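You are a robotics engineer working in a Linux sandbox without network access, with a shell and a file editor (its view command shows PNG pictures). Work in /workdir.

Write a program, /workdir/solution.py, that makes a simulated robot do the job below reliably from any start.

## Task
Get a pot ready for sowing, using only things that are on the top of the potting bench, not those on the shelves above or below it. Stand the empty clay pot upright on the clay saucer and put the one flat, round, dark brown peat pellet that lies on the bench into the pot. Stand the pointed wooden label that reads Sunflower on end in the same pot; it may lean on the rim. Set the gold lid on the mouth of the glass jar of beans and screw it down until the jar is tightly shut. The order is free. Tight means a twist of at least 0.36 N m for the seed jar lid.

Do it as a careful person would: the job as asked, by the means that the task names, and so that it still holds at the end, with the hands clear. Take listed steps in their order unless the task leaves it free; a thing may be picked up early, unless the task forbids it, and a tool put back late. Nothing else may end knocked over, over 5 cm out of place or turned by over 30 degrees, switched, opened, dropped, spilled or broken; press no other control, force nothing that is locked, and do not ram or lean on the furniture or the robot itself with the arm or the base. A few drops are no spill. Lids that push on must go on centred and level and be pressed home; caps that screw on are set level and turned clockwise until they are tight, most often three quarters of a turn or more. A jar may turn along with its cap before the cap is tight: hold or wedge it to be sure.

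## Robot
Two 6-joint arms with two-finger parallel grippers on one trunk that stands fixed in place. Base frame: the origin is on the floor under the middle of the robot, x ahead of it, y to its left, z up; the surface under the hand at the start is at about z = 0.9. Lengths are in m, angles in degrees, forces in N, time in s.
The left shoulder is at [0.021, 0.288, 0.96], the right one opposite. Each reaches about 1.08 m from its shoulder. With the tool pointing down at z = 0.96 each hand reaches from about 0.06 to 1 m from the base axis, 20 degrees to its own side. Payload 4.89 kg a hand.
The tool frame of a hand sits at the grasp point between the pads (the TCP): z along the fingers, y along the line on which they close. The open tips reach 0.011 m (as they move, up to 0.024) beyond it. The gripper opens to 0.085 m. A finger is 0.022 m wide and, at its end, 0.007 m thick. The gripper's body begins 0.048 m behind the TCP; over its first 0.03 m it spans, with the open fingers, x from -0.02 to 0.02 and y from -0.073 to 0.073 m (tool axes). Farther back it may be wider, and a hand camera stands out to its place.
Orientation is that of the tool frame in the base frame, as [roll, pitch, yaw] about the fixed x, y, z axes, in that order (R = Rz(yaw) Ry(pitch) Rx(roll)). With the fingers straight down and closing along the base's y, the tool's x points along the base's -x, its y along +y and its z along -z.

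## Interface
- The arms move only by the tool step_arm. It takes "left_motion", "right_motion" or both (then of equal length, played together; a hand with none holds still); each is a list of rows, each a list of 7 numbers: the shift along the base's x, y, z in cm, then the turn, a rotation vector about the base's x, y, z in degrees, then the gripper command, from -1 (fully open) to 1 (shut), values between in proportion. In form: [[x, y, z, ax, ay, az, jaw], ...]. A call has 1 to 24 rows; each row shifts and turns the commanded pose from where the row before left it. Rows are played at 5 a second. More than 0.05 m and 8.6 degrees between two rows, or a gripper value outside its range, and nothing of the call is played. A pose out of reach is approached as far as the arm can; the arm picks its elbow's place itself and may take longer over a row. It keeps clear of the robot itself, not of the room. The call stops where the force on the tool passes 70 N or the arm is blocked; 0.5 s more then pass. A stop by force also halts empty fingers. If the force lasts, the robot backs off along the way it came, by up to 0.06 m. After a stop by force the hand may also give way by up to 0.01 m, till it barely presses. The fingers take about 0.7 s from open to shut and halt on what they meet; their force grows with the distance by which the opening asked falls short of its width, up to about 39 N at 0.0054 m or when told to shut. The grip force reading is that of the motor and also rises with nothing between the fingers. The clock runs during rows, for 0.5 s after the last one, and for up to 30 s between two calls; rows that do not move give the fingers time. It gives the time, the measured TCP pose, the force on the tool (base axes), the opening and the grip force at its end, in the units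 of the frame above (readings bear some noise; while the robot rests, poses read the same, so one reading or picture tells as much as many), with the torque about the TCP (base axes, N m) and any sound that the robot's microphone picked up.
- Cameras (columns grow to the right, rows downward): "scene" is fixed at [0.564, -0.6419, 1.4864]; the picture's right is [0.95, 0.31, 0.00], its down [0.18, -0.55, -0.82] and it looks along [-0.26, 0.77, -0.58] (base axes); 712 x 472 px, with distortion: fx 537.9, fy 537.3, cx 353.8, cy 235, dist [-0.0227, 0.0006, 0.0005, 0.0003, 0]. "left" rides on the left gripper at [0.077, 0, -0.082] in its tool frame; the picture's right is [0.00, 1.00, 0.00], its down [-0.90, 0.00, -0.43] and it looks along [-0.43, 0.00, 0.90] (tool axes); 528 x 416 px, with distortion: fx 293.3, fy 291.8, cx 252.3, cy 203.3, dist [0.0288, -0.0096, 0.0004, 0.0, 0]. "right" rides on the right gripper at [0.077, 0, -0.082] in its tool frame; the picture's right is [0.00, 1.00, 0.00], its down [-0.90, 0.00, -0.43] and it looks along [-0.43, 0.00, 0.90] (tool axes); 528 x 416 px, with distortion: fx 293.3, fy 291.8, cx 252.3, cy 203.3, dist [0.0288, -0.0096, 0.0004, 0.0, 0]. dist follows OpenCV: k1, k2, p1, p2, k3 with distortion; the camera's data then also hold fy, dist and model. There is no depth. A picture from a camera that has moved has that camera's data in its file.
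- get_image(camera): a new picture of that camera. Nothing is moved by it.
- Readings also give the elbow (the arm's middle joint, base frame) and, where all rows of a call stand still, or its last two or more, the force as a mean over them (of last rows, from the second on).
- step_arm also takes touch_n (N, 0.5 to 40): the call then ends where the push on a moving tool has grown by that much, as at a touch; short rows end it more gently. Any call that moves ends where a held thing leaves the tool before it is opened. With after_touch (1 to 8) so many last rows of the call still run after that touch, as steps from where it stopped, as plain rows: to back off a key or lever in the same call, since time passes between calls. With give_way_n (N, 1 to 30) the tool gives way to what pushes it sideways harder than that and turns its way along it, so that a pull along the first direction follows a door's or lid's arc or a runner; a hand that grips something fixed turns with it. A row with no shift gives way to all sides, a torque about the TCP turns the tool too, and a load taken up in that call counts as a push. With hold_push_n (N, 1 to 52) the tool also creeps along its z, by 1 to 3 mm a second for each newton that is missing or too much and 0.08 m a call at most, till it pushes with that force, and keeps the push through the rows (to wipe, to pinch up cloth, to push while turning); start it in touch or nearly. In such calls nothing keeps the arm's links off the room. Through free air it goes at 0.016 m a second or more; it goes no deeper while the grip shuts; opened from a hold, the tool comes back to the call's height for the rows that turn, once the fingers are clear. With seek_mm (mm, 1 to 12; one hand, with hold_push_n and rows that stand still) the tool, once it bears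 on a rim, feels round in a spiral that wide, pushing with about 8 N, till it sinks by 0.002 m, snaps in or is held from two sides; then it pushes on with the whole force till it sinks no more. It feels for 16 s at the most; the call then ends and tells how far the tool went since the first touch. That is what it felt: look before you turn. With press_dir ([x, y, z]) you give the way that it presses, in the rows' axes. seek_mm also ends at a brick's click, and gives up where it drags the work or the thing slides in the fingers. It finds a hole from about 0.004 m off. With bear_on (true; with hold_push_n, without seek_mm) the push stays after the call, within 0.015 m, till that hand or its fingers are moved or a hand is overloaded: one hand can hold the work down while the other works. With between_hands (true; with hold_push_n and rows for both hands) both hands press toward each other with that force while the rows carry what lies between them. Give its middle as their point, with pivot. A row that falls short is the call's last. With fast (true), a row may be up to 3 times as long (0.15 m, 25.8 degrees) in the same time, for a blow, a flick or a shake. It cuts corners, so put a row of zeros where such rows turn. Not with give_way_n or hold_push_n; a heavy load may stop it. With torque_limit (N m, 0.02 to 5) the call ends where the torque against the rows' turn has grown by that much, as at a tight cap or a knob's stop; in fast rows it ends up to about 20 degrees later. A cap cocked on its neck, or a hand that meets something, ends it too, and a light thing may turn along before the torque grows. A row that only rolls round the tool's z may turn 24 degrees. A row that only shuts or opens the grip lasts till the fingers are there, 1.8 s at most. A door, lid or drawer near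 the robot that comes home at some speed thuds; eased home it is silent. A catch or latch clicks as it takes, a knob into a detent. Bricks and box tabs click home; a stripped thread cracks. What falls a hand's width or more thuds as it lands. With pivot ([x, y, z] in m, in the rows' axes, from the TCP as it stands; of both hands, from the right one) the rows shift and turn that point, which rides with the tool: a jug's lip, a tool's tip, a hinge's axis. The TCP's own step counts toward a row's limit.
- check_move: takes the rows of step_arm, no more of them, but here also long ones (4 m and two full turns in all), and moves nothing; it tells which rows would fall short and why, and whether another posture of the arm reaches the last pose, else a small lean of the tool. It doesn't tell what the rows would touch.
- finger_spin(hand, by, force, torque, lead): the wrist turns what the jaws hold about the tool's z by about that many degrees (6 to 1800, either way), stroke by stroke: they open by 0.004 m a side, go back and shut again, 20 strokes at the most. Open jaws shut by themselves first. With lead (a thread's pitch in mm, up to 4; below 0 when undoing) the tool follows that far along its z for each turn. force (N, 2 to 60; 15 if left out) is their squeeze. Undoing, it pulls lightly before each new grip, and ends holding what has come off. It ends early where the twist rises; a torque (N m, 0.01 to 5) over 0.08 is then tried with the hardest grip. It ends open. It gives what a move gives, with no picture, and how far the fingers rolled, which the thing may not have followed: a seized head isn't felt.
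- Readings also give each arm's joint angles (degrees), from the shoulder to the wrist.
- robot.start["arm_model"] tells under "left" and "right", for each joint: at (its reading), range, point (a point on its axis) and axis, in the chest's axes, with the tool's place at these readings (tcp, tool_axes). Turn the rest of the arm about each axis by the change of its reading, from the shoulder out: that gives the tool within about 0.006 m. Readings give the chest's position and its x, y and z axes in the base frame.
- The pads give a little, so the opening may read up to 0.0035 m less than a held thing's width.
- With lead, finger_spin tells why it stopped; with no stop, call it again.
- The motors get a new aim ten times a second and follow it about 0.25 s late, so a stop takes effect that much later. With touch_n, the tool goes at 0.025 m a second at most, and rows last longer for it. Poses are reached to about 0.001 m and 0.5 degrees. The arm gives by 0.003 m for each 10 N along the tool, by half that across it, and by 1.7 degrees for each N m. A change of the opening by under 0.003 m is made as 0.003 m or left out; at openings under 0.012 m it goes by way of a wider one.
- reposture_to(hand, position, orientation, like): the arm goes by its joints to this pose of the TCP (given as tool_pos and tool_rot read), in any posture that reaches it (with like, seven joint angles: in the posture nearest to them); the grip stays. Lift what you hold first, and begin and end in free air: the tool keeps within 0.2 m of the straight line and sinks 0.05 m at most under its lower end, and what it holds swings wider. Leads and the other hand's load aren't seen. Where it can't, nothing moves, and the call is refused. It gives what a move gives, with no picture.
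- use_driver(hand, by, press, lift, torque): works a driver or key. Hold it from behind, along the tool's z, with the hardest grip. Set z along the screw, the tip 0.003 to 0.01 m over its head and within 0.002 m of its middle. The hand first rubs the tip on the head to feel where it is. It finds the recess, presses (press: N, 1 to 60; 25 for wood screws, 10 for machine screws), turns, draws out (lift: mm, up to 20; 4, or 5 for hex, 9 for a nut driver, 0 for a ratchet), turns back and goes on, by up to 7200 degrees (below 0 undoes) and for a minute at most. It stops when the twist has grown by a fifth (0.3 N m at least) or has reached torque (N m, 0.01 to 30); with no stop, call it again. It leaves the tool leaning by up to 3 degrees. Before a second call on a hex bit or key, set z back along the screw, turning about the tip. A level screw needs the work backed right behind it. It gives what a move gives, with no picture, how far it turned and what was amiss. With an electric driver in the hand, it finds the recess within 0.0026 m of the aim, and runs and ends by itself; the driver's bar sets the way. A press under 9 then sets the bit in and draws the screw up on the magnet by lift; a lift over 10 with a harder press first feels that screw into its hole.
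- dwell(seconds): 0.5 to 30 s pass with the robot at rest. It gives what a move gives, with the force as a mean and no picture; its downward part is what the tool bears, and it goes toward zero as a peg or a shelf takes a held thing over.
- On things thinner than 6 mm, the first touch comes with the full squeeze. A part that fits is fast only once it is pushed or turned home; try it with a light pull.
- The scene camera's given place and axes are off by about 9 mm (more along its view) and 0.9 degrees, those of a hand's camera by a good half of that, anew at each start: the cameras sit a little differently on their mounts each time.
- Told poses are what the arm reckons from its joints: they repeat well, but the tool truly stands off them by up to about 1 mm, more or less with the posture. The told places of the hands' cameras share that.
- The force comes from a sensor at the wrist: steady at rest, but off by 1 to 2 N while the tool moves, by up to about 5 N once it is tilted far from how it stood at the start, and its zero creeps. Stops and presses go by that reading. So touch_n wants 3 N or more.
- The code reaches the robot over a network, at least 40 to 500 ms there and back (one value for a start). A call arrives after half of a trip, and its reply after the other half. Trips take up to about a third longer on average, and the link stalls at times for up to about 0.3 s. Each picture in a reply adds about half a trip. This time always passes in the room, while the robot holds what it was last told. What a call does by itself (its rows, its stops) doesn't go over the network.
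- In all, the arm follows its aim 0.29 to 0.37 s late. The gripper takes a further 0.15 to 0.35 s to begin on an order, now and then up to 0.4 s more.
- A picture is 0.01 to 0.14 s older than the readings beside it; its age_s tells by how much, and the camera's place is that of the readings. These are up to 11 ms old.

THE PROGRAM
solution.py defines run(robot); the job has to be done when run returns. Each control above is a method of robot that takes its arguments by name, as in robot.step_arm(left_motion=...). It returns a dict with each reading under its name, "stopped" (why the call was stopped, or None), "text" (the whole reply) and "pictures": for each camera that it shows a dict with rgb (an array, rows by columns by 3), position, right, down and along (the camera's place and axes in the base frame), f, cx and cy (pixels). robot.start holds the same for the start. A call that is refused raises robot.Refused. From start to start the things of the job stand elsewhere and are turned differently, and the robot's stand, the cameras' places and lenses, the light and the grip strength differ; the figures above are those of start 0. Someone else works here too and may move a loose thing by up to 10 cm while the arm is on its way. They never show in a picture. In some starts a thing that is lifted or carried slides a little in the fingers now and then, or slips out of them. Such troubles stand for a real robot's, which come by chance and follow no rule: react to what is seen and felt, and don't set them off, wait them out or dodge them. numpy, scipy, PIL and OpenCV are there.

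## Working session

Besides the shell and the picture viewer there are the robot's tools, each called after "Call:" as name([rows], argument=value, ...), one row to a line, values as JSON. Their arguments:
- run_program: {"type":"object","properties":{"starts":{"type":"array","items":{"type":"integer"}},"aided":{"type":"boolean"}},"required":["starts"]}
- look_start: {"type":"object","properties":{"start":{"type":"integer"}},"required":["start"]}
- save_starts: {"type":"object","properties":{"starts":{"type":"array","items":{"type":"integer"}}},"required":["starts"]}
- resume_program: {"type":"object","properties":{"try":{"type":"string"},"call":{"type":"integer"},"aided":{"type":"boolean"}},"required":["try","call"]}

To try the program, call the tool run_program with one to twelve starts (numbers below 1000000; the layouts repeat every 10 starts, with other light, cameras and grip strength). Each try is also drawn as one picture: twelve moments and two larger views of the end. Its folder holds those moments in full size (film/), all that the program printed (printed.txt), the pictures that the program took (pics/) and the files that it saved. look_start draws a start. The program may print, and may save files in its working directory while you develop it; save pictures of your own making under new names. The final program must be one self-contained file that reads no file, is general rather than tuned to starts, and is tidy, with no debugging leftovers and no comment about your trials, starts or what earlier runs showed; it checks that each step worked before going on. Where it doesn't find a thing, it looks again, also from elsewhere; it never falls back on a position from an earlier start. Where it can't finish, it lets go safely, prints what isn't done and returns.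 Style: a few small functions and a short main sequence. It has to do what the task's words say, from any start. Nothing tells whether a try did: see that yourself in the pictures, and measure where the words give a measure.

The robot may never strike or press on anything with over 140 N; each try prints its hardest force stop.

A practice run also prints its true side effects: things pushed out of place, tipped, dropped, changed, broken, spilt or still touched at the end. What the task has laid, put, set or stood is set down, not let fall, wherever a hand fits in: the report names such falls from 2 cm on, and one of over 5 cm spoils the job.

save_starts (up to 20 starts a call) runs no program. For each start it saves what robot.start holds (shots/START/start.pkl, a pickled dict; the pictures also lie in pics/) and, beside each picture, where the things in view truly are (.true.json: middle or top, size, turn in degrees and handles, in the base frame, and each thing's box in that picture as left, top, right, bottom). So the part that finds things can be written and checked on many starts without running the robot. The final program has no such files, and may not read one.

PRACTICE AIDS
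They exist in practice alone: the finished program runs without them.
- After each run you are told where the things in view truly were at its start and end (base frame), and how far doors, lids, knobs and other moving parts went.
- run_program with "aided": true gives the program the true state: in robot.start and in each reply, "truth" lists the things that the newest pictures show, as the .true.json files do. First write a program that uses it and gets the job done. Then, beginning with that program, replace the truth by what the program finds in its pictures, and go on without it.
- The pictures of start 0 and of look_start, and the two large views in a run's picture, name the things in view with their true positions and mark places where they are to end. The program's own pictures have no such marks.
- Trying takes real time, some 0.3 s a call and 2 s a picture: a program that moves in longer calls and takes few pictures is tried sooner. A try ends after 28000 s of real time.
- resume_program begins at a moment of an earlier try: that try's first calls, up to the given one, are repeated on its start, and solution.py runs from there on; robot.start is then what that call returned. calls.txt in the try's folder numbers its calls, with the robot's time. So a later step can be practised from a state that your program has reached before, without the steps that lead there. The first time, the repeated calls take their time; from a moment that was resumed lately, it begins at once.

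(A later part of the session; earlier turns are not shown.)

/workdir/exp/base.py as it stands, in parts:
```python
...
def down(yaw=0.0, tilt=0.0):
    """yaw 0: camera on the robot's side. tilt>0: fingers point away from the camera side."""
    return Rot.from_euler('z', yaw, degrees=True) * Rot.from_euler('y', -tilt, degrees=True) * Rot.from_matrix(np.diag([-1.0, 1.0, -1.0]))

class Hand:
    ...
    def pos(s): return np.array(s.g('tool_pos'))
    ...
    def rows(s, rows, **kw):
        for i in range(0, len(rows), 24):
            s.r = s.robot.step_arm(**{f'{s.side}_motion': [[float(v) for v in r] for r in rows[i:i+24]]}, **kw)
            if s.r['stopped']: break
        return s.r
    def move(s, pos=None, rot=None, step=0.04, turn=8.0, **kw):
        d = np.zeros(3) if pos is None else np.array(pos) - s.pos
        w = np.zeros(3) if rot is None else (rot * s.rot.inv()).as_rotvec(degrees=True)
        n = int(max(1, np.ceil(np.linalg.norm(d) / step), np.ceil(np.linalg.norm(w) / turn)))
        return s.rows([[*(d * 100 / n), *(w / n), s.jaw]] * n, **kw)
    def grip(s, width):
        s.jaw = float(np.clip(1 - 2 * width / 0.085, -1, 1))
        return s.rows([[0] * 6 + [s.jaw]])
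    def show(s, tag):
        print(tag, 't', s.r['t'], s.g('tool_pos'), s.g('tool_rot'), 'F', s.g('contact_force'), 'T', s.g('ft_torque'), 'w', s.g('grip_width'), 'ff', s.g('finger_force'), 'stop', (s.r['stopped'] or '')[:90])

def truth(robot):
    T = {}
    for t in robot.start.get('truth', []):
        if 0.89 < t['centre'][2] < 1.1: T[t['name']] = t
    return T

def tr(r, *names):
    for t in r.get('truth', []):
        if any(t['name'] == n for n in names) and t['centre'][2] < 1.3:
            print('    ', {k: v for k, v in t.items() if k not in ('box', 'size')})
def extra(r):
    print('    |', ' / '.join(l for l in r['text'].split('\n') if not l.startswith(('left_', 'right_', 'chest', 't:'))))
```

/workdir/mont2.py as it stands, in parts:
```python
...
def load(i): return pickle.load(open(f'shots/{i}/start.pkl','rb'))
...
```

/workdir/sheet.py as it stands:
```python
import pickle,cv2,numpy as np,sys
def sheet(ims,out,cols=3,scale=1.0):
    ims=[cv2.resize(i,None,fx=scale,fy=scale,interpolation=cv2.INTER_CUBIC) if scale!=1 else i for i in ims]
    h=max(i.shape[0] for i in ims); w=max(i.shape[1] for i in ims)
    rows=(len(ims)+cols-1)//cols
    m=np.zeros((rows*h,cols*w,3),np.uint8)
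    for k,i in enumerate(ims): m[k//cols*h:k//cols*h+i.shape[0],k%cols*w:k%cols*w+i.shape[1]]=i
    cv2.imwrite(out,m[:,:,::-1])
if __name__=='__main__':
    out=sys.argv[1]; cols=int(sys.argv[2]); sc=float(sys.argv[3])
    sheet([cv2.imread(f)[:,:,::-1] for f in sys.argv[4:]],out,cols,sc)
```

Call:
run_program(starts=[0], aided=true)

```text
start 0: the program ran to its end; ended at 128 s after 78 calls; force stops 0; side effects: none; picture: runs/004_start0/film.png
truly, at the start (base frame, m): clay pot middle [0.355, -0.059, 0.937], turned -105.0 degrees; clay saucer middle [0.583, -0.063, 0.907], turned 156.0 degrees; peat pellet middle [0.458, 0.039, 0.904], turned -153.0 degrees; plant label middle [0.401, -0.202, 0.901], turned -90.0 degrees; seed jar middle [0.547, 0.082, 0.944], turned -62.0 degrees; seed jar lid middle [0.45, 0.25, 0.906], turned -180.0 degrees; heat mat dial middle [0.712, 0.258, 0.94], turned to -60.0 degrees (shut -60.0, open 60.0); seedling tray middle [0.46, 0.47, 0.934], turned -180.0 degrees; garden trowel middle [0.478, -0.38, 0.913], turned -172.0 degrees
truly, at the end (base frame, m): 
truly, parts that move: heat mat dial turns from -60 (shut) to 60 (open) degrees: -60 at the start, -60 to -60 on the way, -60 at the end
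179.8, 0.0, -164.9] F [0.5, -0.2, 0.5] T [0.04, 0.08, 0.01] w 0.0376 ff 38.1 stop stopped in row 4 (right hand): the force on the tool changed by as much as was asked; the 
     {'name': 'clay pot', 'centre': [0.579, -0.063, 0.942], 'yaw': -115.0, 'tilt': 0, 'foot_top_z': [0.905, 0.979]}
     {'name': 'peat pellet', 'centre': [0.582, -0.063, 0.975], 'yaw': -139.0, 'tilt': 0, 'foot_top_z': [0.97, 0.979]}
in pot 30 t 79.5 [0.5824, -0.063, 0.9955] [179.8, 0.0, -150.3] F [0.0, 0.0, 0.6] T [0.0, 0.04, 0.0] w 0.0376 ff 38.4 stop stopped in row 4 (right hand): the force on the tool changed by as much as was asked; the 
     {'name': 'clay pot', 'centre': [0.579, -0.063, 0.942], 'yaw': -115.0, 'tilt': 0, 'foot_top_z': [0.905, 0.979]}
     {'name': 'peat pellet', 'centre': [0.582, -0.063, 0.976], 'yaw': -124.0, 'tilt': 0, 'foot_top_z': [0.972, 0.981]}
let go t 82.1 [0.5825, -0.063, 1.0] [179.8, 0.0, -149.8] F [0.2, -0.4, 1.0] T [0.1, 0.03, -0.01] w 0.0436 ff 0.2 stop 
     {'name': 'clay pot', 'centre': [0.58, -0.064, 0.942], 'yaw': -116.0, 'tilt': 0, 'foot_top_z': [0.905, 0.979]}
     {'name': 'peat pellet', 'centre': [0.581, -0.064, 0.915], 'yaw': -136.0, 'tilt': 0, 'foot_top_z': [0.911, 0.92]}
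table t 93.4 [0.4013, -0.2374, 0.9231] [-179.9, -0.3, 89.9] F [0.5, -0.4, 0.8] T [0.06, 0.06, 0.02] w 0.0356 ff 0.1 stop stopped in row 9 (right hand): the force on the tool changed by as much as was asked; the 
pre t 94.5 [0.4002, -0.2376, 0.9249] [-179.9, -0.3, 89.9] F [0.0, 0.2, -0.2] T [-0.02, 0.0, 0.0] w 0.0356 ff 0.0 stop 
label t 96.0 [0.4006, -0.2387, 0.9249] [-179.9, -0.3, 89.9] F [0.2, -0.1, 0.1] T [0.0, 0.04, 0.0] w 0.018 ff 38.3 stop 
up t 97.7 [0.4008, -0.2374, 1.0506] [-179.9, -0.3, 89.9] F [0.2, -0.4, -0.5] T [0.06, 0.02, -0.01] w 0.018 ff 39.1 stop 
     {'name': 'plant label', 'centre': [0.401, -0.201, 1.027], 'yaw': -90.0, 'tilt': 0, 'foot_top_z': [1.025, 1.029]}
above t 105.9 [0.5987, -0.0471, 1.0857] [-179.8, 62.1, -134.9] F [-0.9, 0.6, 0.5] T [0.0, -0.03, -0.25] w 0.0 ff 31.4 stop 
in t 109.6 [0.5931, -0.0535, 1.0264] [-179.9, 62.1, -134.9] F [-0.7, 0.7, 0.2] T [0.03, -0.04, -0.22] w 0.0 ff 31.9 stop 
in t 113.1 [0.5927, -0.0524, 1.0023] [-179.8, 62.1, -134.9] F [-1.2, 0.7, 0.1] T [0.05, -0.08, -0.27] w 0.0 ff 31.6 stop 
L t 121.8 [0.4203, 0.1194, 1.0203] [179.8, -0.1, -180.0] F [-0.2, 0.0, 0.4] T [0.0, -0.01, 0.01] w 0.0851 ff 0.1 stop 
L t 127.0 [0.4198, 0.1193, 1.0201] [179.9, 0.0, 90.0] F [0.0, -0.4, 0.6] T [0.06, 0.01, 0.02] w 0.0583 ff 0.0 stop
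```

```bash
cd /workdir; d=$(ls -d runs/* | tail -1); head -34 $d/printed.txt | cut -c1-200; python3 sheet.py view/a.png 4 0.75 $(ls $d/pics/*.png | grep -v 000_)
```

```text
down t 9.4 [0.3549, -0.0594, 0.9748] [179.9, 0.0, 180.0] F [0.2, -0.3, 0.4] T [0.04, 0.03, 0.02] w 0.0851 ff 0.0 stop 
outer 0 t 11.6 [0.3548, -0.0594, 0.9751] [179.9, 0.0, 180.0] F [0.0, -0.5, 0.8] T [0.07, 0.03, 0.03] w 0.0772 ff 38.7 stop 
     {'name': 'clay pot', 'centre': [0.355, -0.059, 0.937], 'yaw': -105.0, 'tilt': 0, 'foot_top_z': [0.9, 0.974]}
down t 17.4 [0.3552, -0.0588, 0.9749] [-179.7, 0.1, -164.9] F [0.3, 0.3, 0.2] T [-0.05, 0.04, 0.02] w 0.0851 ff 0.1 stop 
outer 15 t 19.5 [0.3553, -0.0588, 0.9751] [-179.8, 0.1, -164.9] F [0.4, 0.2, 0.6] T [-0.01, 0.06, 0.02] w 0.0691 ff 38.1 stop 
     {'name': 'clay pot', 'centre': [0.355, -0.059, 0.937], 'yaw': -105.0, 'tilt': 0, 'foot_top_z': [0.9, 0.974]}
down t 25.6 [0.355, -0.0586, 0.9744] [-179.8, -0.3, -150.1] F [0.5, -0.1, 0.9] T [0.02, 0.07, 0.02] w 0.0851 ff 0.0 stop 
outer 30 t 27.9 [0.3549, -0.0586, 0.9747] [-179.8, -0.3, -150.1] F [0.2, -0.3, 0.9] T [0.03, 0.08, 0.01] w 0.0772 ff 38.5 stop 
     {'name': 'clay pot', 'centre': [0.355, -0.059, 0.937], 'yaw': -105.0, 'tilt': 0, 'foot_top_z': [0.9, 0.974]}
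down t 34.4 [0.3549, -0.0586, 0.965] [179.6, -0.1, -135.1] F [-0.3, 0.3, 0.4] T [-0.04, -0.04, 0.02] w 0.0851 ff 0.0 stop 
outer 45 t 36.5 [0.3549, -0.0586, 0.9653] [179.6, -0.1, -135.1] F [-0.2, 0.3, 0.4] T [0.02, -0.03, 0.02] w 0.0796 ff 37.9 stop 
     {'name': 'clay pot', 'centre': [0.355, -0.059, 0.937], 'yaw': -105.0, 'tilt': 0, 'foot_top_z': [0.9, 0.974]}
down t 44.0 [0.3552, -0.059, 0.9555] [-179.8, -0.2, -179.6] F [0.3, -0.4, 0.0] T [0.06, 0.04, 0.02] w 0.0851 ff 0.0 stop 
outer 0 t 46.3 [0.3555, -0.059, 0.9563] [-179.8, -0.1, 179.9] F [0.8, 0.0, 2.3] T [0.03, 0.06, 0.03] w 0.0713 ff 37.1 stop 
     {'name': 'clay pot', 'centre': [0.351, -0.059, 0.937], 'yaw': -115.0, 'tilt': 0, 'foot_top_z': [0.9, 0.974]}
lifted t 47.4 [0.3544, -0.0593, 0.984] [-179.7, -0.1, 179.9] F [0.0, -0.2, -1.7] T [0.04, -0.01, -0.01] w 0.0713 ff 37.7 stop 
     {'name': 'clay pot', 'centre': [0.35, -0.06, 0.965], 'yaw': -115.0, 'tilt': 0, 'foot_top_z': [0.927, 1.002]}
set t 55.3 [0.5832, -0.0626, 0.9614] [-179.8, -0.1, 179.9] F [0.5, -0.3, 0.3] T [0.09, 0.04, 0.03] w 0.0713 ff 36.4 stop stopped in row 15 (right hand): the force on the tool changed by as much as was
     {'name': 'clay pot', 'centre': [0.579, -0.063, 0.942], 'yaw': -115.0, 'tilt': 0, 'foot_top_z': [0.905, 0.979]}
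     {'name': 'clay saucer', 'centre': [0.583, -0.063, 0.907], 'yaw': 156.0, 'tilt': 0, 'foot_top_z': [0.9, 0.914]}
     {'name': 'clay pot', 'centre': [0.579, -0.063, 0.942], 'yaw': -115.0, 'tilt': 0, 'foot_top_z': [0.905, 0.979]}
     {'name': 'clay saucer', 'centre': [0.583, -0.063, 0.907], 'yaw': 156.0, 'tilt': 0, 'foot_top_z': [0.9, 0.914]}
pellet t 66.0 [0.4587, 0.0393, 0.9241] [179.9, -0.1, -179.7] F [0.8, -0.2, 0.3] T [0.02, 0.1, 0.01] w 0.0376 ff 38.7 stop 
     {'name': 'clay pot', 'centre': [0.579, -0.063, 0.942], 'yaw': -115.0, 'tilt': 0, 'foot_top_z': [0.905, 0.979]}
     {'name': 'peat pellet', 'centre': [0.582, -0.063, 1.0], 'yaw': -154.0, 'tilt': 0, 'foot_top_z': [0.996, 1.005]}
in pot 0 t 73.7 [0.5837, -0.0626, 0.9936] [-179.6, 0.1, 179.8] F [0.0, 0.0, 0.3] T [0.02, 0.05, 0.02] w 0.0376 ff 38.8 stop stopped in row 4 (right hand): the force on the tool changed by as much as w
     {'name': 'clay pot', 'centre': [0.579, -0.063, 0.942], 'yaw': -115.0, 'tilt': 0, 'foot_top_z': [0.905, 0.979]}
     {'name': 'peat pellet', 'centre': [0.583, -0.063, 0.974], 'yaw': -154.0, 'tilt': 0, 'foot_top_z': [0.97, 0.979]}
in pot 15 t 76.7 [0.5826, -0.0629, 0.9943] [179.8, 0.0, -164.9] F [0.5, -0.2, 0.5] T [0.04, 0.08, 0.01] w 0.0376 ff 38.1 stop stopped in row 4 (right hand): the force on the tool changed by as much as
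     {'name': 'clay pot', 'centre': [0.579, -0.063, 0.942], 'yaw': -115.0, 'tilt': 0, 'foot_top_z': [0.905, 0.979]}
     {'name': 'peat pellet', 'centre': [0.582, -0.063, 0.975], 'yaw': -139.0, 'tilt': 0, 'foot_top_z': [0.97, 0.979]}
in pot 30 t 79.5 [0.5824, -0.063, 0.9955] [179.8, 0.0, -150.3] F [0.0, 0.0, 0.6] T [0.0, 0.04, 0.0] w 0.0376 ff 38.4 stop stopped in row 4 (right hand): the force on the tool changed by as much as was
     {'name': 'clay pot', 'centre': [0.579, -0.063, 0.942], 'yaw': -115.0, 'tilt': 0, 'foot_top_z': [0.905, 0.979]}
     {'name': 'peat pellet', 'centre': [0.582, -0.063, 0.976], 'yaw': -124.0, 'tilt': 0, 'foot_top_z': [0.972, 0.981]}
```

View /workdir/view/a.png

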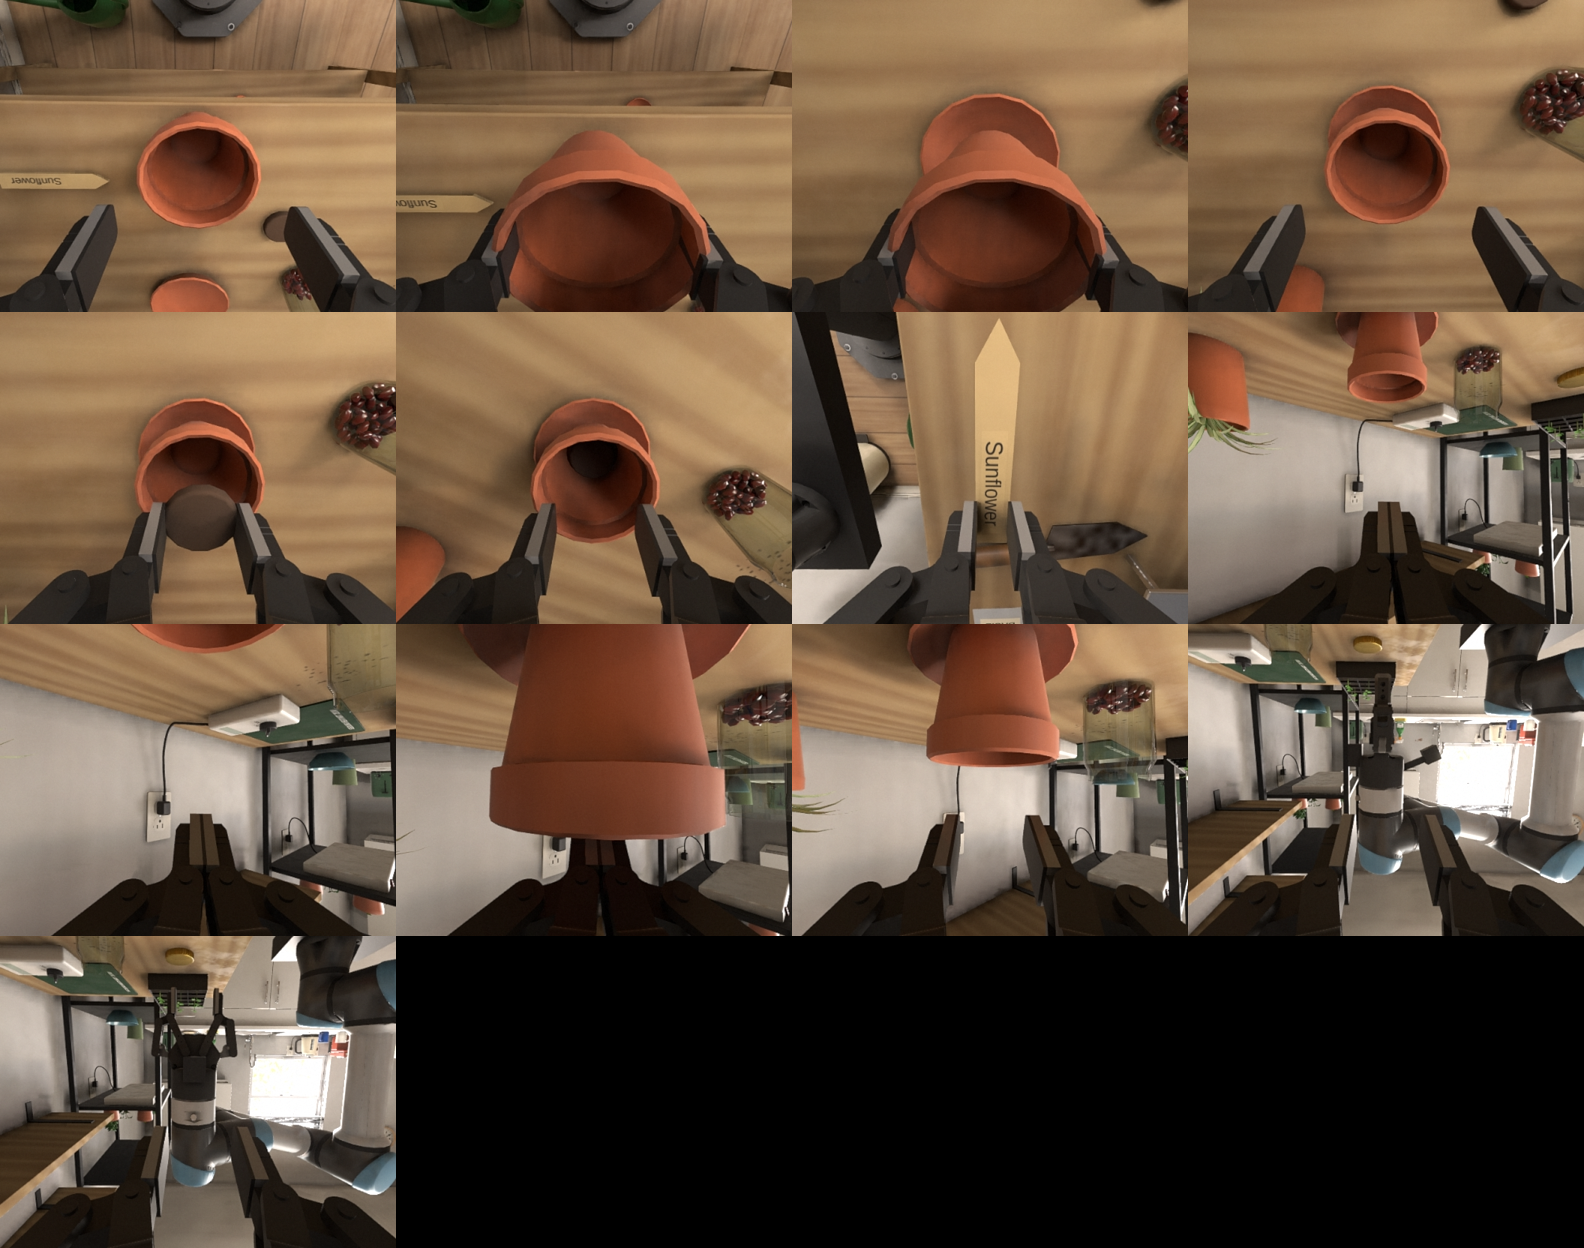

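```bash
cd /workdir; d=runs/004_start0; ls $d/film $d/pics | tr '\n' ' '; sed -n '58,70p' $d/calls.txt; python3 - <<'E'
import cv2,glob,numpy as np
from sheet import sheet
d='runs/004_start0'
p=sorted(glob.glob(d+'/pics/*_right.png'))
a=cv2.imread(p[-2])[::-1,::-1,::-1][130:370,130:380]; b=cv2.imread(p[-1])[::-1,::-1,::-1][130:370,130:380]
g=lambda i:(255*(i/255.)**0.5).astype(np.uint8)
f=sorted(glob.glob(d+'/film/*.png'))
sheet([cv2.resize(g(a),None,fx=3,fy=3,interpolation=cv2.INTER_CUBIC),cv2.resize(g(b),None,fx=3,fy=3,interpolation=cv2.INTER_CUBIC),cv2.imread(f[-3])[:,:,::-1],cv2.imread(f[-1])[:,:,::-1]],'view/a.png',2)
E
```

```text
runs/004_start0/film: 00_0s.png 01_12s.png 02_23s.png 03_34s.png 04_46s.png 05_57s.png 06_68s.png 07_80s.png 08_93s.png 09_106s.png 10_119s.png 11_128s.png  runs/004_start0/pics: 000_left.json 000_left.png 000_right.json 000_right.png 000_scene.json 000_scene.png 005_right.json 005_right.png 037_right.json 037_right.png 039_right.json 039_right.png 045_right.json 045_right.png 055_right.json 055_right.png 067_right.json 067_right.png 077_right.json 077_right.png 081_right.json 081_right.png 084_right.json 084_right.png 088_right.json 088_right.png 091_right.json 091_right.png 095_right.json 095_right.png 099_right.json 099_right.png 58 94.5 s step_arm
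59 96.0 s step_arm
60 97.7 s step_arm
61 98.0 s get_image
62 99.0 s step_arm
63 103.6 s step_arm
64 103.9 s get_image
65 105.9 s step_arm
66 106.2 s get_image
67 109.6 s step_arm
68 113.1 s step_arm
69 113.4 s get_image
70 115.2 s step_arm
```

View /workdir/view/a.png

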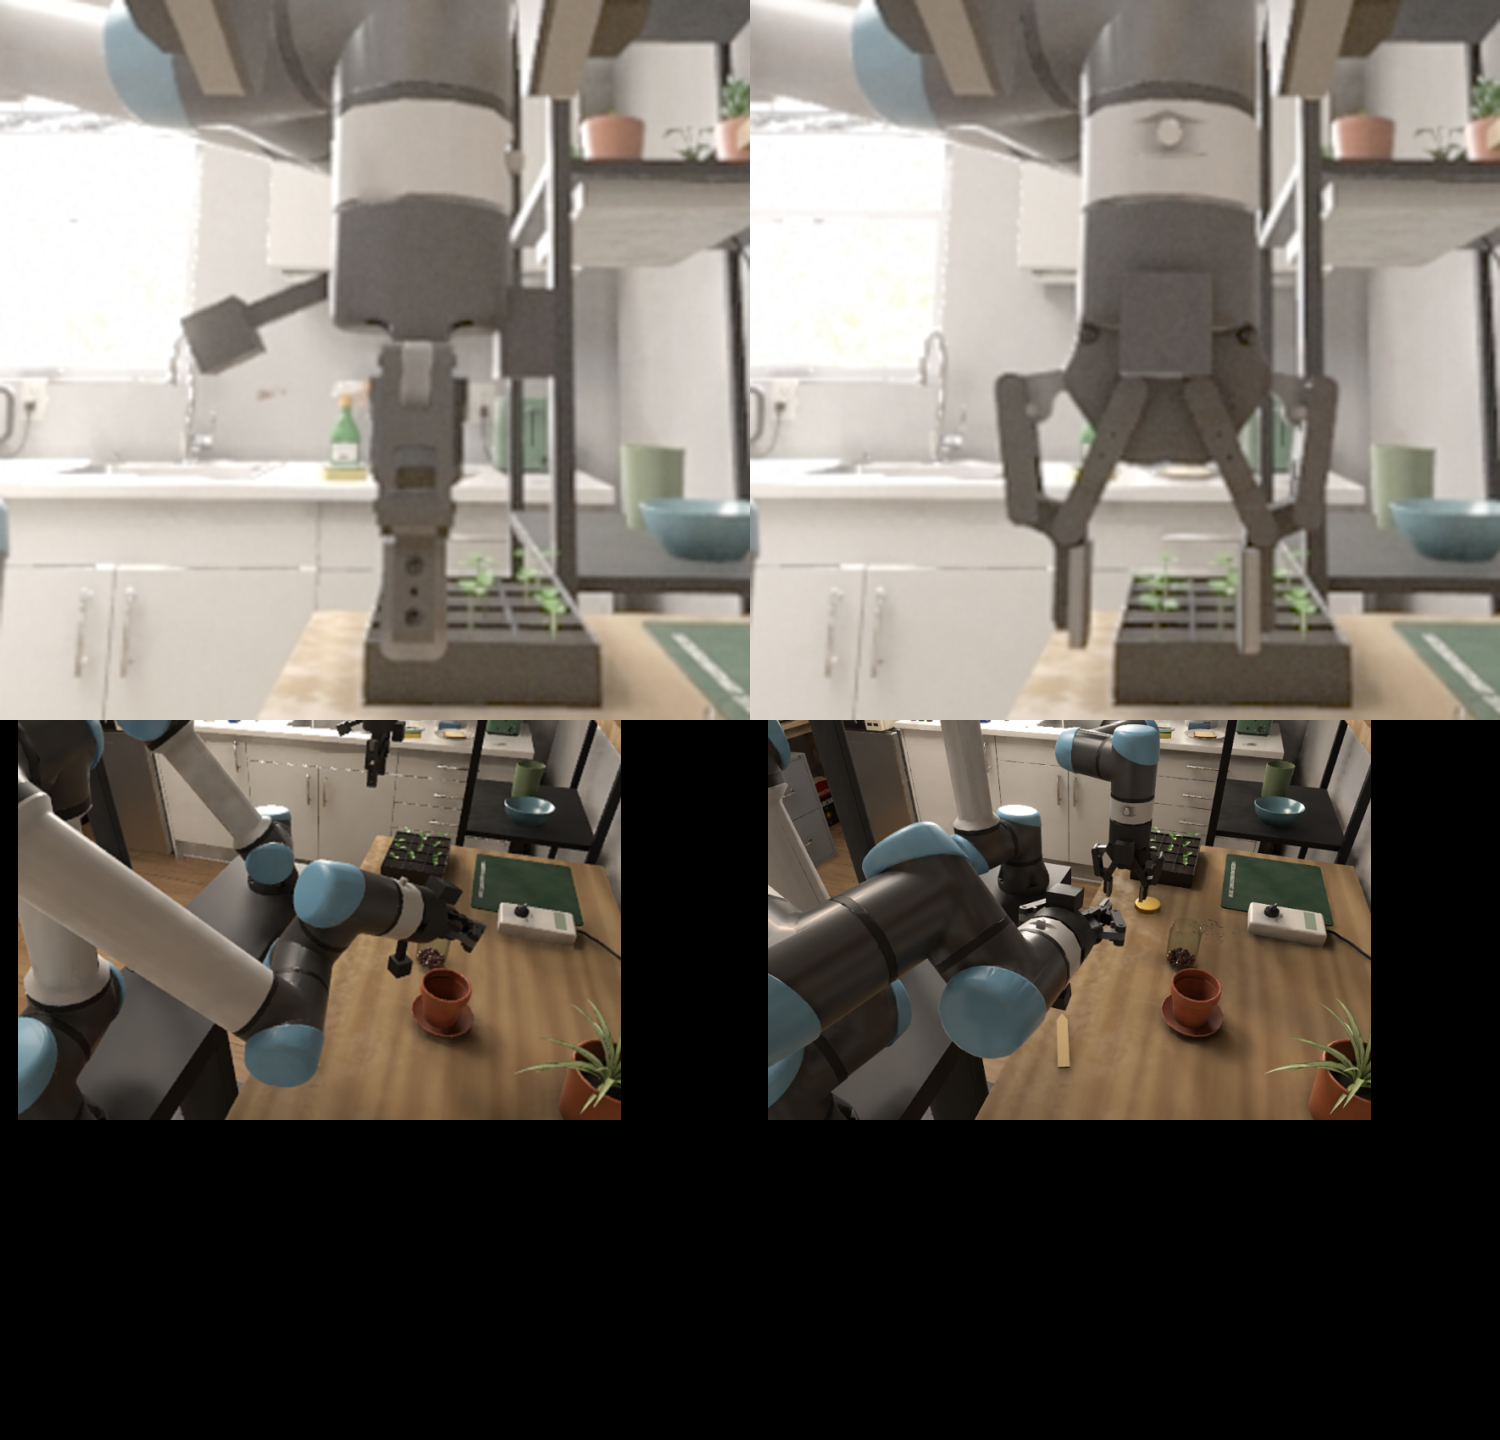

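```bash
cd /workdir; python3 - <<'E'
import pickle,cv2,numpy as np
from sheet import sheet
def proj(p,P):
    d=np.atleast_2d(P)-p['position']; c=np.c_[d@p['right'],d@p['down'],d@p['along']]
    K=np.array([[p['f'],0,p['cx']],[0,p['fy'],p['cy']],[0,0,1]])
    return cv2.projectPoints(c,np.zeros(3),np.zeros(3),K,p['dist'])[0][:,0],c[:,2]
ims=[]
for i,ox in ((6,0),(7,0),(9,0),(11,-.05)):
    p=pickle.load(open(f'shots/{i}/start.pkl','rb'))['pictures']['scene']
    im=p['rgb'].copy()
    for x,z,col in ((0.70,1.36,(255,0,0)),(0.70,1.33,(0,255,0)),(0.31,0.9,(0,0,255)),(0.95,0.9,(0,0,255))):
        P=np.c_[np.full(100,x+ox),np.linspace(-.6,.6,100),np.full(100,z)]
        uv,dz=proj(p,P)
        for q,d in zip(uv,dz):
            if d>0.05 and abs(q).max()<2000: cv2.circle(im,(int(q[0]),int(q[1])),2,col,-1)
    ims.append(im)
sheet(ims,'view/a.png',2,0.85)
E
```

```text
(no output)
```

View /workdir/view/a.png

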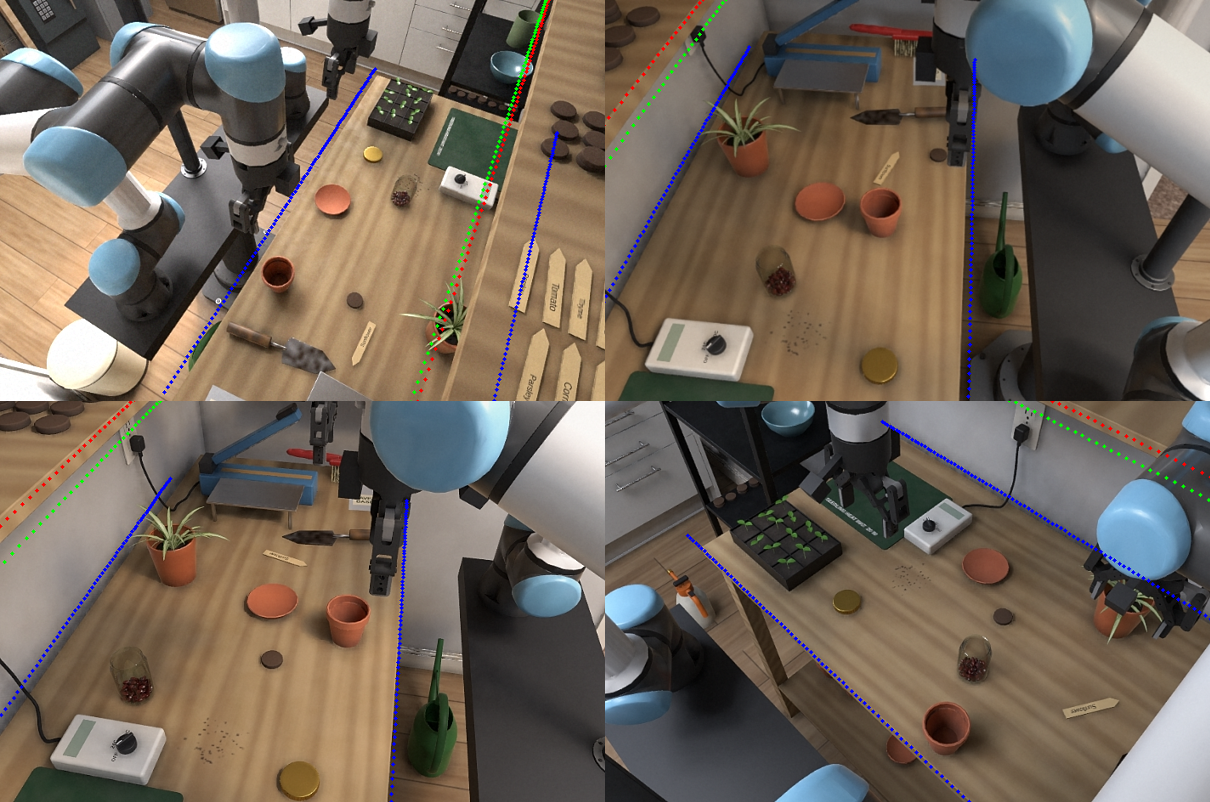

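```bash
cd /workdir; cat > exp/e4.py <<'E'
def run(robot):
    T = truth(robot)
    L, R = Hand(robot, 'left'), Hand(robot, 'right')
    L.move([0.35, 0.40, 1.15], down(0))
    c = T['clay pot']['centre']; p = T['peat pellet']['centre']; l = T['plant label']['centre']
    R.move([0.6, -0.03, 1.01], down(0)); R.move([0.79, 0.0, 1.0])
    R.move([0.79, 0.0, 1.07], step=0.003, touch_n=4); R.show('shelf'); extra(R.r)
    R.move([0.79, 0.0, 1.01]); R.move([0.5, -0.05, 1.02])
    a = np.radians(T['plant label']['yaw']); u = -np.array([np.cos(a), np.sin(a), 0])
    g = np.array(l) - 0.036 * u
    yaw = np.degrees(np.arctan2(-u[1], -u[0]))
    R.move([g[0], g[1], 1.02], down(yaw)); R.grip(0.03); R.move([g[0], g[1], 0.93]); R.move([g[0], g[1], 0.915], step=0.002, touch_n=4); R.show('table')
    R.grip(0); R.show('label'); R.move(R.pos + [0, 0, 0.015], step=0.005); R.show('up'); tr(R.r, 'plant label')
    for k in range(3):
        R.move(None, down(yaw + 20)); R.move(None, down(yaw)); R.show('yawed'); tr(R.r, 'plant label')
    R.move([g[0], g[1], 1.03]); R.move([g[0], g[1], 1.03], down(yaw, 62)); R.show('tilted'); tr(robot.get_image(camera='right'), 'plant label')
    robot.dwell(seconds=10); R.move([g[0], g[1], 1.03], down(yaw, 0)); R.show('back'); tr(R.r, 'plant label')
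    R.move([g[0], g[1], 0.93]); R.move([g[0], g[1], 0.915], step=0.002, touch_n=4); R.grip(0.04); R.move([g[0], g[1], 1.02])
    R.move([p[0], p[1], 1.02], down(0)); R.grip(0.06); R.move([p[0], p[1], 0.924]); R.grip(0.0); R.show('pellet'); 
    R.move([p[0], p[1], 1.02]); R.move([c[0], c[1], 1.02]); R.move([c[0], c[1], 1.02]); tr(robot.get_image(camera='right'), 'clay pot', 'peat pellet')
    for yaw in (15, 30, 45):
        R.move([c[0], c[1], 1.0], down(yaw)); R.move([c[0], c[1], 1.0], down(yaw))
        R.move([c[0], c[1], 0.94], step=0.003, touch_n=3); R.show(f'in pot {yaw}'); tr(R.r, 'clay pot', 'peat pellet')
    R.move([c[0], c[1], 1.06]); R.grip(0.05); R.show('drop'); extra(R.r); tr(robot.get_image(camera='right'), 'clay pot', 'peat pellet')
E
cat exp/base.py exp/e4.py > solution.py
```

```text
(no output)
```

Call:
run_program(starts=[0], aided=true)

```text
start 0: the program ran to its end; ended at 92 s after 47 calls; force stops 0; side effects: none; picture: runs/005_start0/film.png
truly, at the start (base frame, m): clay pot middle [0.355, -0.059, 0.937], turned -105.0 degrees; clay saucer middle [0.583, -0.063, 0.907], turned 156.0 degrees; peat pellet middle [0.458, 0.039, 0.904], turned -153.0 degrees; plant label middle [0.401, -0.202, 0.901], turned -90.0 degrees; seed jar middle [0.547, 0.082, 0.944], turned -62.0 degrees; seed jar lid middle [0.45, 0.25, 0.906], turned -180.0 degrees; heat mat dial middle [0.712, 0.258, 0.94], turned to -60.0 degrees (shut -60.0, open 60.0); seedling tray middle [0.46, 0.47, 0.934], turned -180.0 degrees; garden trowel middle [0.478, -0.38, 0.913], turned -172.0 degrees
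truly, at the end (base frame, m): clay pot middle [0.355, -0.059, 0.937], turned -105.0 degrees; clay saucer middle [0.583, -0.063, 0.907], turned 156.0 degrees; peat pellet middle [0.355, -0.059, 0.91], turned -130.0 degrees; plant label middle [0.49, -0.206, 0.901], turned -114.0 degrees; seed jar middle [0.547, 0.082, 0.944], turned -62.0 degrees; seedling tray middle [0.46, 0.47, 0.934], turned -180.0 degrees; seed jar lid middle [0.45, 0.25, 0.906], turned -180.0 degrees; heat mat dial middle [0.712, 0.258, 0.94], turned to -60.0 degrees (shut -60.0, open 60.0)
truly, parts that move: heat mat dial turns from -60 (shut) to 60 (open) degrees: -60 at the start, -60 to -60 on the way, -60 at the end; bag sealer press arm turns from -32 (shut) to 0 (open) degrees: -32 at the start, -32 to -32 on the way, -32 at the end
w': -114.0, 'tilt': 0, 'foot_top_z': [0.9, 0.903]}
back t 53.6 [0.4016, -0.2376, 1.0298] [-179.6, 0.1, 90.0] F [0.2, -0.4, 0.2] T [0.06, 0.02, 0.01] w 0.0 ff 30.7 stop 
     {'name': 'plant label', 'centre': [0.49, -0.206, 0.901], 'yaw': -114.0, 'tilt': 0, 'foot_top_z': [0.9, 0.903]}
pellet t 68.9 [0.4577, 0.0385, 0.9241] [-180.0, -0.1, -179.8] F [0.4, -0.2, 0.5] T [0.04, 0.06, 0.03] w 0.0376 ff 38.7 stop 
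     {'name': 'clay pot', 'centre': [0.355, -0.059, 0.937], 'yaw': -105.0, 'tilt': 0, 'foot_top_z': [0.9, 0.974]}
     {'name': 'peat pellet', 'centre': [0.355, -0.059, 1.0], 'yaw': -154.0, 'tilt': 0, 'foot_top_z': [0.995, 1.005]}
in pot 15 t 78.3 [0.3554, -0.0587, 0.9877] [180.0, -0.1, -164.8] F [0.0, -0.2, 0.8] T [0.02, -0.01, 0.02] w 0.0376 ff 38.7 stop stopped in row 6 (right hand): the force on the tool changed by as much as was asked; the 
     {'name': 'clay pot', 'centre': [0.355, -0.059, 0.937], 'yaw': -105.0, 'tilt': 0, 'foot_top_z': [0.9, 0.974]}
     {'name': 'peat pellet', 'centre': [0.355, -0.059, 0.968], 'yaw': -139.0, 'tilt': 0, 'foot_top_z': [0.963, 0.973]}
in pot 30 t 82.7 [0.3551, -0.0589, 0.9891] [180.0, -0.1, -150.1] F [0.3, -0.1, 1.0] T [0.03, -0.01, 0.03] w 0.0376 ff 38.5 stop stopped in row 6 (right hand): the force on the tool changed by as much as was asked; the 
     {'name': 'clay pot', 'centre': [0.355, -0.059, 0.937], 'yaw': -105.0, 'tilt': 0, 'foot_top_z': [0.9, 0.974]}
     {'name': 'peat pellet', 'centre': [0.355, -0.059, 0.97], 'yaw': -124.0, 'tilt': 0, 'foot_top_z': [0.965, 0.974]}
in pot 45 t 88.1 [0.3548, -0.0591, 0.9756] [180.0, -0.1, -135.1] F [0.5, 0.0, 0.4] T [0.02, 0.06, 0.02] w 0.0376 ff 38.9 stop stopped in row 11 (right hand): the force on the tool changed by as much as was asked; the
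     {'name': 'clay pot', 'centre': [0.355, -0.059, 0.937], 'yaw': -105.0, 'tilt': 0, 'foot_top_z': [0.9, 0.974]}
     {'name': 'peat pellet', 'centre': [0.355, -0.059, 0.956], 'yaw': -109.0, 'tilt': 0, 'foot_top_z': [0.951, 0.961]}
drop t 91.1 [0.3549, -0.0593, 1.06] [180.0, -0.1, -135.1] F [0.1, -0.3, -0.5] T [0.04, 0.01, 0.0] w 0.0504 ff 0.1 stop 
    | right joints allow a turn about the tool's z of: [180.0, -160.0] / heard: thud / hardest press of base, trunk or arm so far: 71 N / stops so far: 1
     {'name': 'clay pot', 'centre': [0.355, -0.059, 0.937], 'yaw': -105.0, 'tilt': 0, 'foot_top_z': [0.9, 0.974]}
     {'name': 'peat pellet', 'centre': [0.355, -0.059, 0.91], 'yaw': -130.0, 'tilt': 0, 'foot_top_z': [0.906, 0.915]}
```

```bash
cd /workdir; d=$(ls -d runs/* | tail -1); head -22 $d/printed.txt | cut -c1-230
```

```text
shelf t 11.3 [0.7902, -0.0006, 1.0342] [-179.8, -0.9, -180.0] F [0.4, -0.5, -0.3] T [0.08, 0.05, 0.01] w 0.0851 ff 0.0 stop stopped in row 18 (right hand): the arm was blocked (forearm on something outside); the co
    | right joints allow a turn about the tool's z of: [150.0, -190.0] / the right forearm leant on something, up to 72 N / hardest press of base, trunk or arm so far: 71 N / stops so far: 1 / stopped in row 18 (right hand): the a
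table t 23.4 [0.401, -0.2382, 0.9237] [-179.7, 0.0, 89.9] F [0.6, 0.2, 0.4] T [-0.04, 0.06, 0.02] w 0.0301 ff 0.1 stop stopped in row 6 (right hand): the force on the tool changed by as much as was asked; the 
label t 25.1 [0.4009, -0.2383, 0.9239] [-179.7, 0.0, 89.9] F [-0.5, 0.2, 1.0] T [-0.04, 0.02, 0.02] w 0.0 ff 31.6 stop 
up t 26.9 [0.4009, -0.2382, 0.9391] [-179.7, 0.0, 89.9] F [-0.2, 0.0, -0.2] T [0.0, -0.03, -0.01] w 0.0 ff 30.8 stop 
     {'name': 'plant label', 'centre': [0.49, -0.206, 0.901], 'yaw': -114.0, 'tilt': 0, 'foot_top_z': [0.9, 0.903]}
yawed t 29.9 [0.4012, -0.238, 0.9388] [179.9, 0.0, 90.0] F [0.2, -0.5, 0.1] T [0.08, 0.02, 0.0] w 0.0 ff 31.3 stop 
     {'name': 'plant label', 'centre': [0.49, -0.206, 0.901], 'yaw': -114.0, 'tilt': 0, 'foot_top_z': [0.9, 0.903]}
yawed t 32.9 [0.4012, -0.238, 0.9388] [179.9, 0.0, 89.8] F [0.3, -0.2, 0.4] T [0.02, 0.03, 0.0] w 0.0 ff 31.2 stop 
     {'name': 'plant label', 'centre': [0.49, -0.206, 0.901], 'yaw': -114.0, 'tilt': 0, 'foot_top_z': [0.9, 0.903]}
yawed t 35.9 [0.4006, -0.238, 0.9386] [179.9, 0.0, 90.0] F [0.3, 0.2, -0.2] T [-0.02, 0.03, 0.01] w 0.0 ff 31.7 stop 
     {'name': 'plant label', 'centre': [0.49, -0.206, 0.901], 'yaw': -114.0, 'tilt': 0, 'foot_top_z': [0.9, 0.903]}
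tilted t 39.9 [0.4013, -0.2379, 1.0302] [179.7, 62.0, 89.9] F [0.6, -1.0, -2.5] T [-0.25, 0.04, -0.18] w 0.0 ff 31.5 stop 
     {'name': 'plant label', 'centre': [0.49, -0.206, 0.901], 'yaw': -114.0, 'tilt': 0, 'foot_top_z': [0.9, 0.903]}
back t 53.6 [0.4016, -0.2376, 1.0298] [-179.6, 0.1, 90.0] F [0.2, -0.4, 0.2] T [0.06, 0.02, 0.01] w 0.0 ff 30.7 stop 
     {'name': 'plant label', 'centre': [0.49, -0.206, 0.901], 'yaw': -114.0, 'tilt': 0, 'foot_top_z': [0.9, 0.903]}
pellet t 68.9 [0.4577, 0.0385, 0.9241] [-180.0, -0.1, -179.8] F [0.4, -0.2, 0.5] T [0.04, 0.06, 0.03] w 0.0376 ff 38.7 stop 
     {'name': 'clay pot', 'centre': [0.355, -0.059, 0.937], 'yaw': -105.0, 'tilt': 0, 'foot_top_z': [0.9, 0.974]}
     {'name': 'peat pellet', 'centre': [0.355, -0.059, 1.0], 'yaw': -154.0, 'tilt': 0, 'foot_top_z': [0.995, 1.005]}
in pot 15 t 78.3 [0.3554, -0.0587, 0.9877] [180.0, -0.1, -164.8] F [0.0, -0.2, 0.8] T [0.02, -0.01, 0.02] w 0.0376 ff 38.7 stop stopped in row 6 (right hand): the force on the tool changed by as much as was asked; the 
     {'name': 'clay pot', 'centre': [0.355, -0.059, 0.937], 'yaw': -105.0, 'tilt': 0, 'foot_top_z': [0.9, 0.974]}
     {'name': 'peat pellet', 'centre': [0.355, -0.059, 0.968], 'yaw': -139.0, 'tilt': 0, 'foot_top_z': [0.963, 0.973]}
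```

```bash
cd /workdir; cat > exp/e5.py <<'E'
def get(robot, h, n):
    r = robot.get_image(camera=h.side)
    return [t for t in r['truth'] if t['name'] == n and t['centre'][2] < 1.3][0]
def run(robot):
    T = truth(robot)
    L, R = Hand(robot, 'left'), Hand(robot, 'right')
    c = T['seed jar lid']['centre']; j = T['seed jar']['centre']
    R.move([0.35, -0.25, 1.15], down(0))
    L.grip(0.075); L.move([c[0], c[1], 1.0], down(-85)); c = get(robot, L, 'seed jar lid')['centre']
    L.move([c[0], c[1], 0.9225]); L.move([c[0], c[1], 0.9225]); L.grip(0); L.move([c[0], c[1], 1.022])
    L.move([j[0], j[1], 1.022]); j = get(robot, L, 'seed jar')['centre']; L.move([j[0], j[1], 1.022])
    L.move([j[0], j[1], 0.99], step=0.002, touch_n=4); L.show('touch')
    L.rows([[0, 0, 0, 0, 0, 0, 1]] * 5, hold_push_n=5, seek_mm=3); L.show('seek'); extra(L.r); tr(L.r, 'seed jar', 'seed jar lid')
    H = down(60, 60); z = H.apply([0, 0, 1]); a = np.array([z[0], z[1], 0]) / np.hypot(z[0], z[1])
    goal = np.array([L.pos[0], L.pos[1], 0.955]) - 0.008 * a
    R.move(goal - 0.08 * a + [0, 0, 0.1], H); R.move(goal - 0.08 * a); R.show('pre'); robot.get_image(camera='right')
    R.move(goal, step=0.01, touch_n=5); R.show('at'); extra(R.r); R.move(goal); R.grip(0); R.show('hold'); L.r = R.r; L.show('L'); robot.get_image(camera='right')
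    tr(R.r, 'seed jar', 'seed jar lid')
    for s in (1, -1):
        r = robot.check_move(left_motion=[[0, 0, 0, 0, 0, 8.0 * s, 1.0]] * 14); print(r['text'][:700])
    for k in range(9):
        L.rows([[0, 0, 0, 0, 0, -7, 1]] * 10, hold_push_n=8, torque_limit=0.6); L.show('turn'); tr(L.r, 'seed jar', 'seed jar lid'); extra(L.r)
        if L.r['stopped']: break
        L.grip(0.068); L.move(None, down(-85))
        L.grip(0)
    L.grip(0.075); R.r = L.r; R.grip(0.085); R.move(goal - 0.08 * a); R.move(goal - 0.08 * a + [0, 0, 0.1]); L.r = R.r
    L.move(L.pos + [0, 0, 0.03]); L.move([0.35, 0.35, 1.1], down(0)); R.r = L.r
    R.move([0.42, -0.2, 1.05], down(0)); l = get(robot, R, 'plant label')
    for k in range(2):
        a = np.radians(l['yaw']); u = -np.array([np.cos(a), np.sin(a), 0])
        g = np.array(l['centre']) - 0.036 * u
        yaw = np.degrees(np.arctan2(-u[1], -u[0]))
        R.move([g[0], g[1], 0.96], down(yaw)); l = get(robot, R, 'plant label')
    R.grip(0.03); R.move([g[0], g[1], 0.93]); R.move([g[0], g[1], 0.915], step=0.002, touch_n=4); R.show('table')
    R.grip(0); R.show('label'); R.move(R.pos + [0, 0, 0.015], step=0.005); R.show('up'); tr(R.r, 'plant label')
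    for k in range(2):
        R.move(None, down(yaw + 20)); R.move(None, down(yaw)); R.show('yawed'); tr(R.r, 'plant label')
    R.move([g[0], g[1], 1.03]); R.move([g[0], g[1], 1.03], down(yaw, 62)); R.show('tilted'); tr(robot.get_image(camera='right'), 'plant label')
    robot.dwell(seconds=10); R.move([g[0], g[1], 1.03], down(yaw, 0)); R.show('back'); tr(R.r, 'plant label')
E
cat exp/base.py exp/e5.py > solution.py
```

```text
(no output)
```

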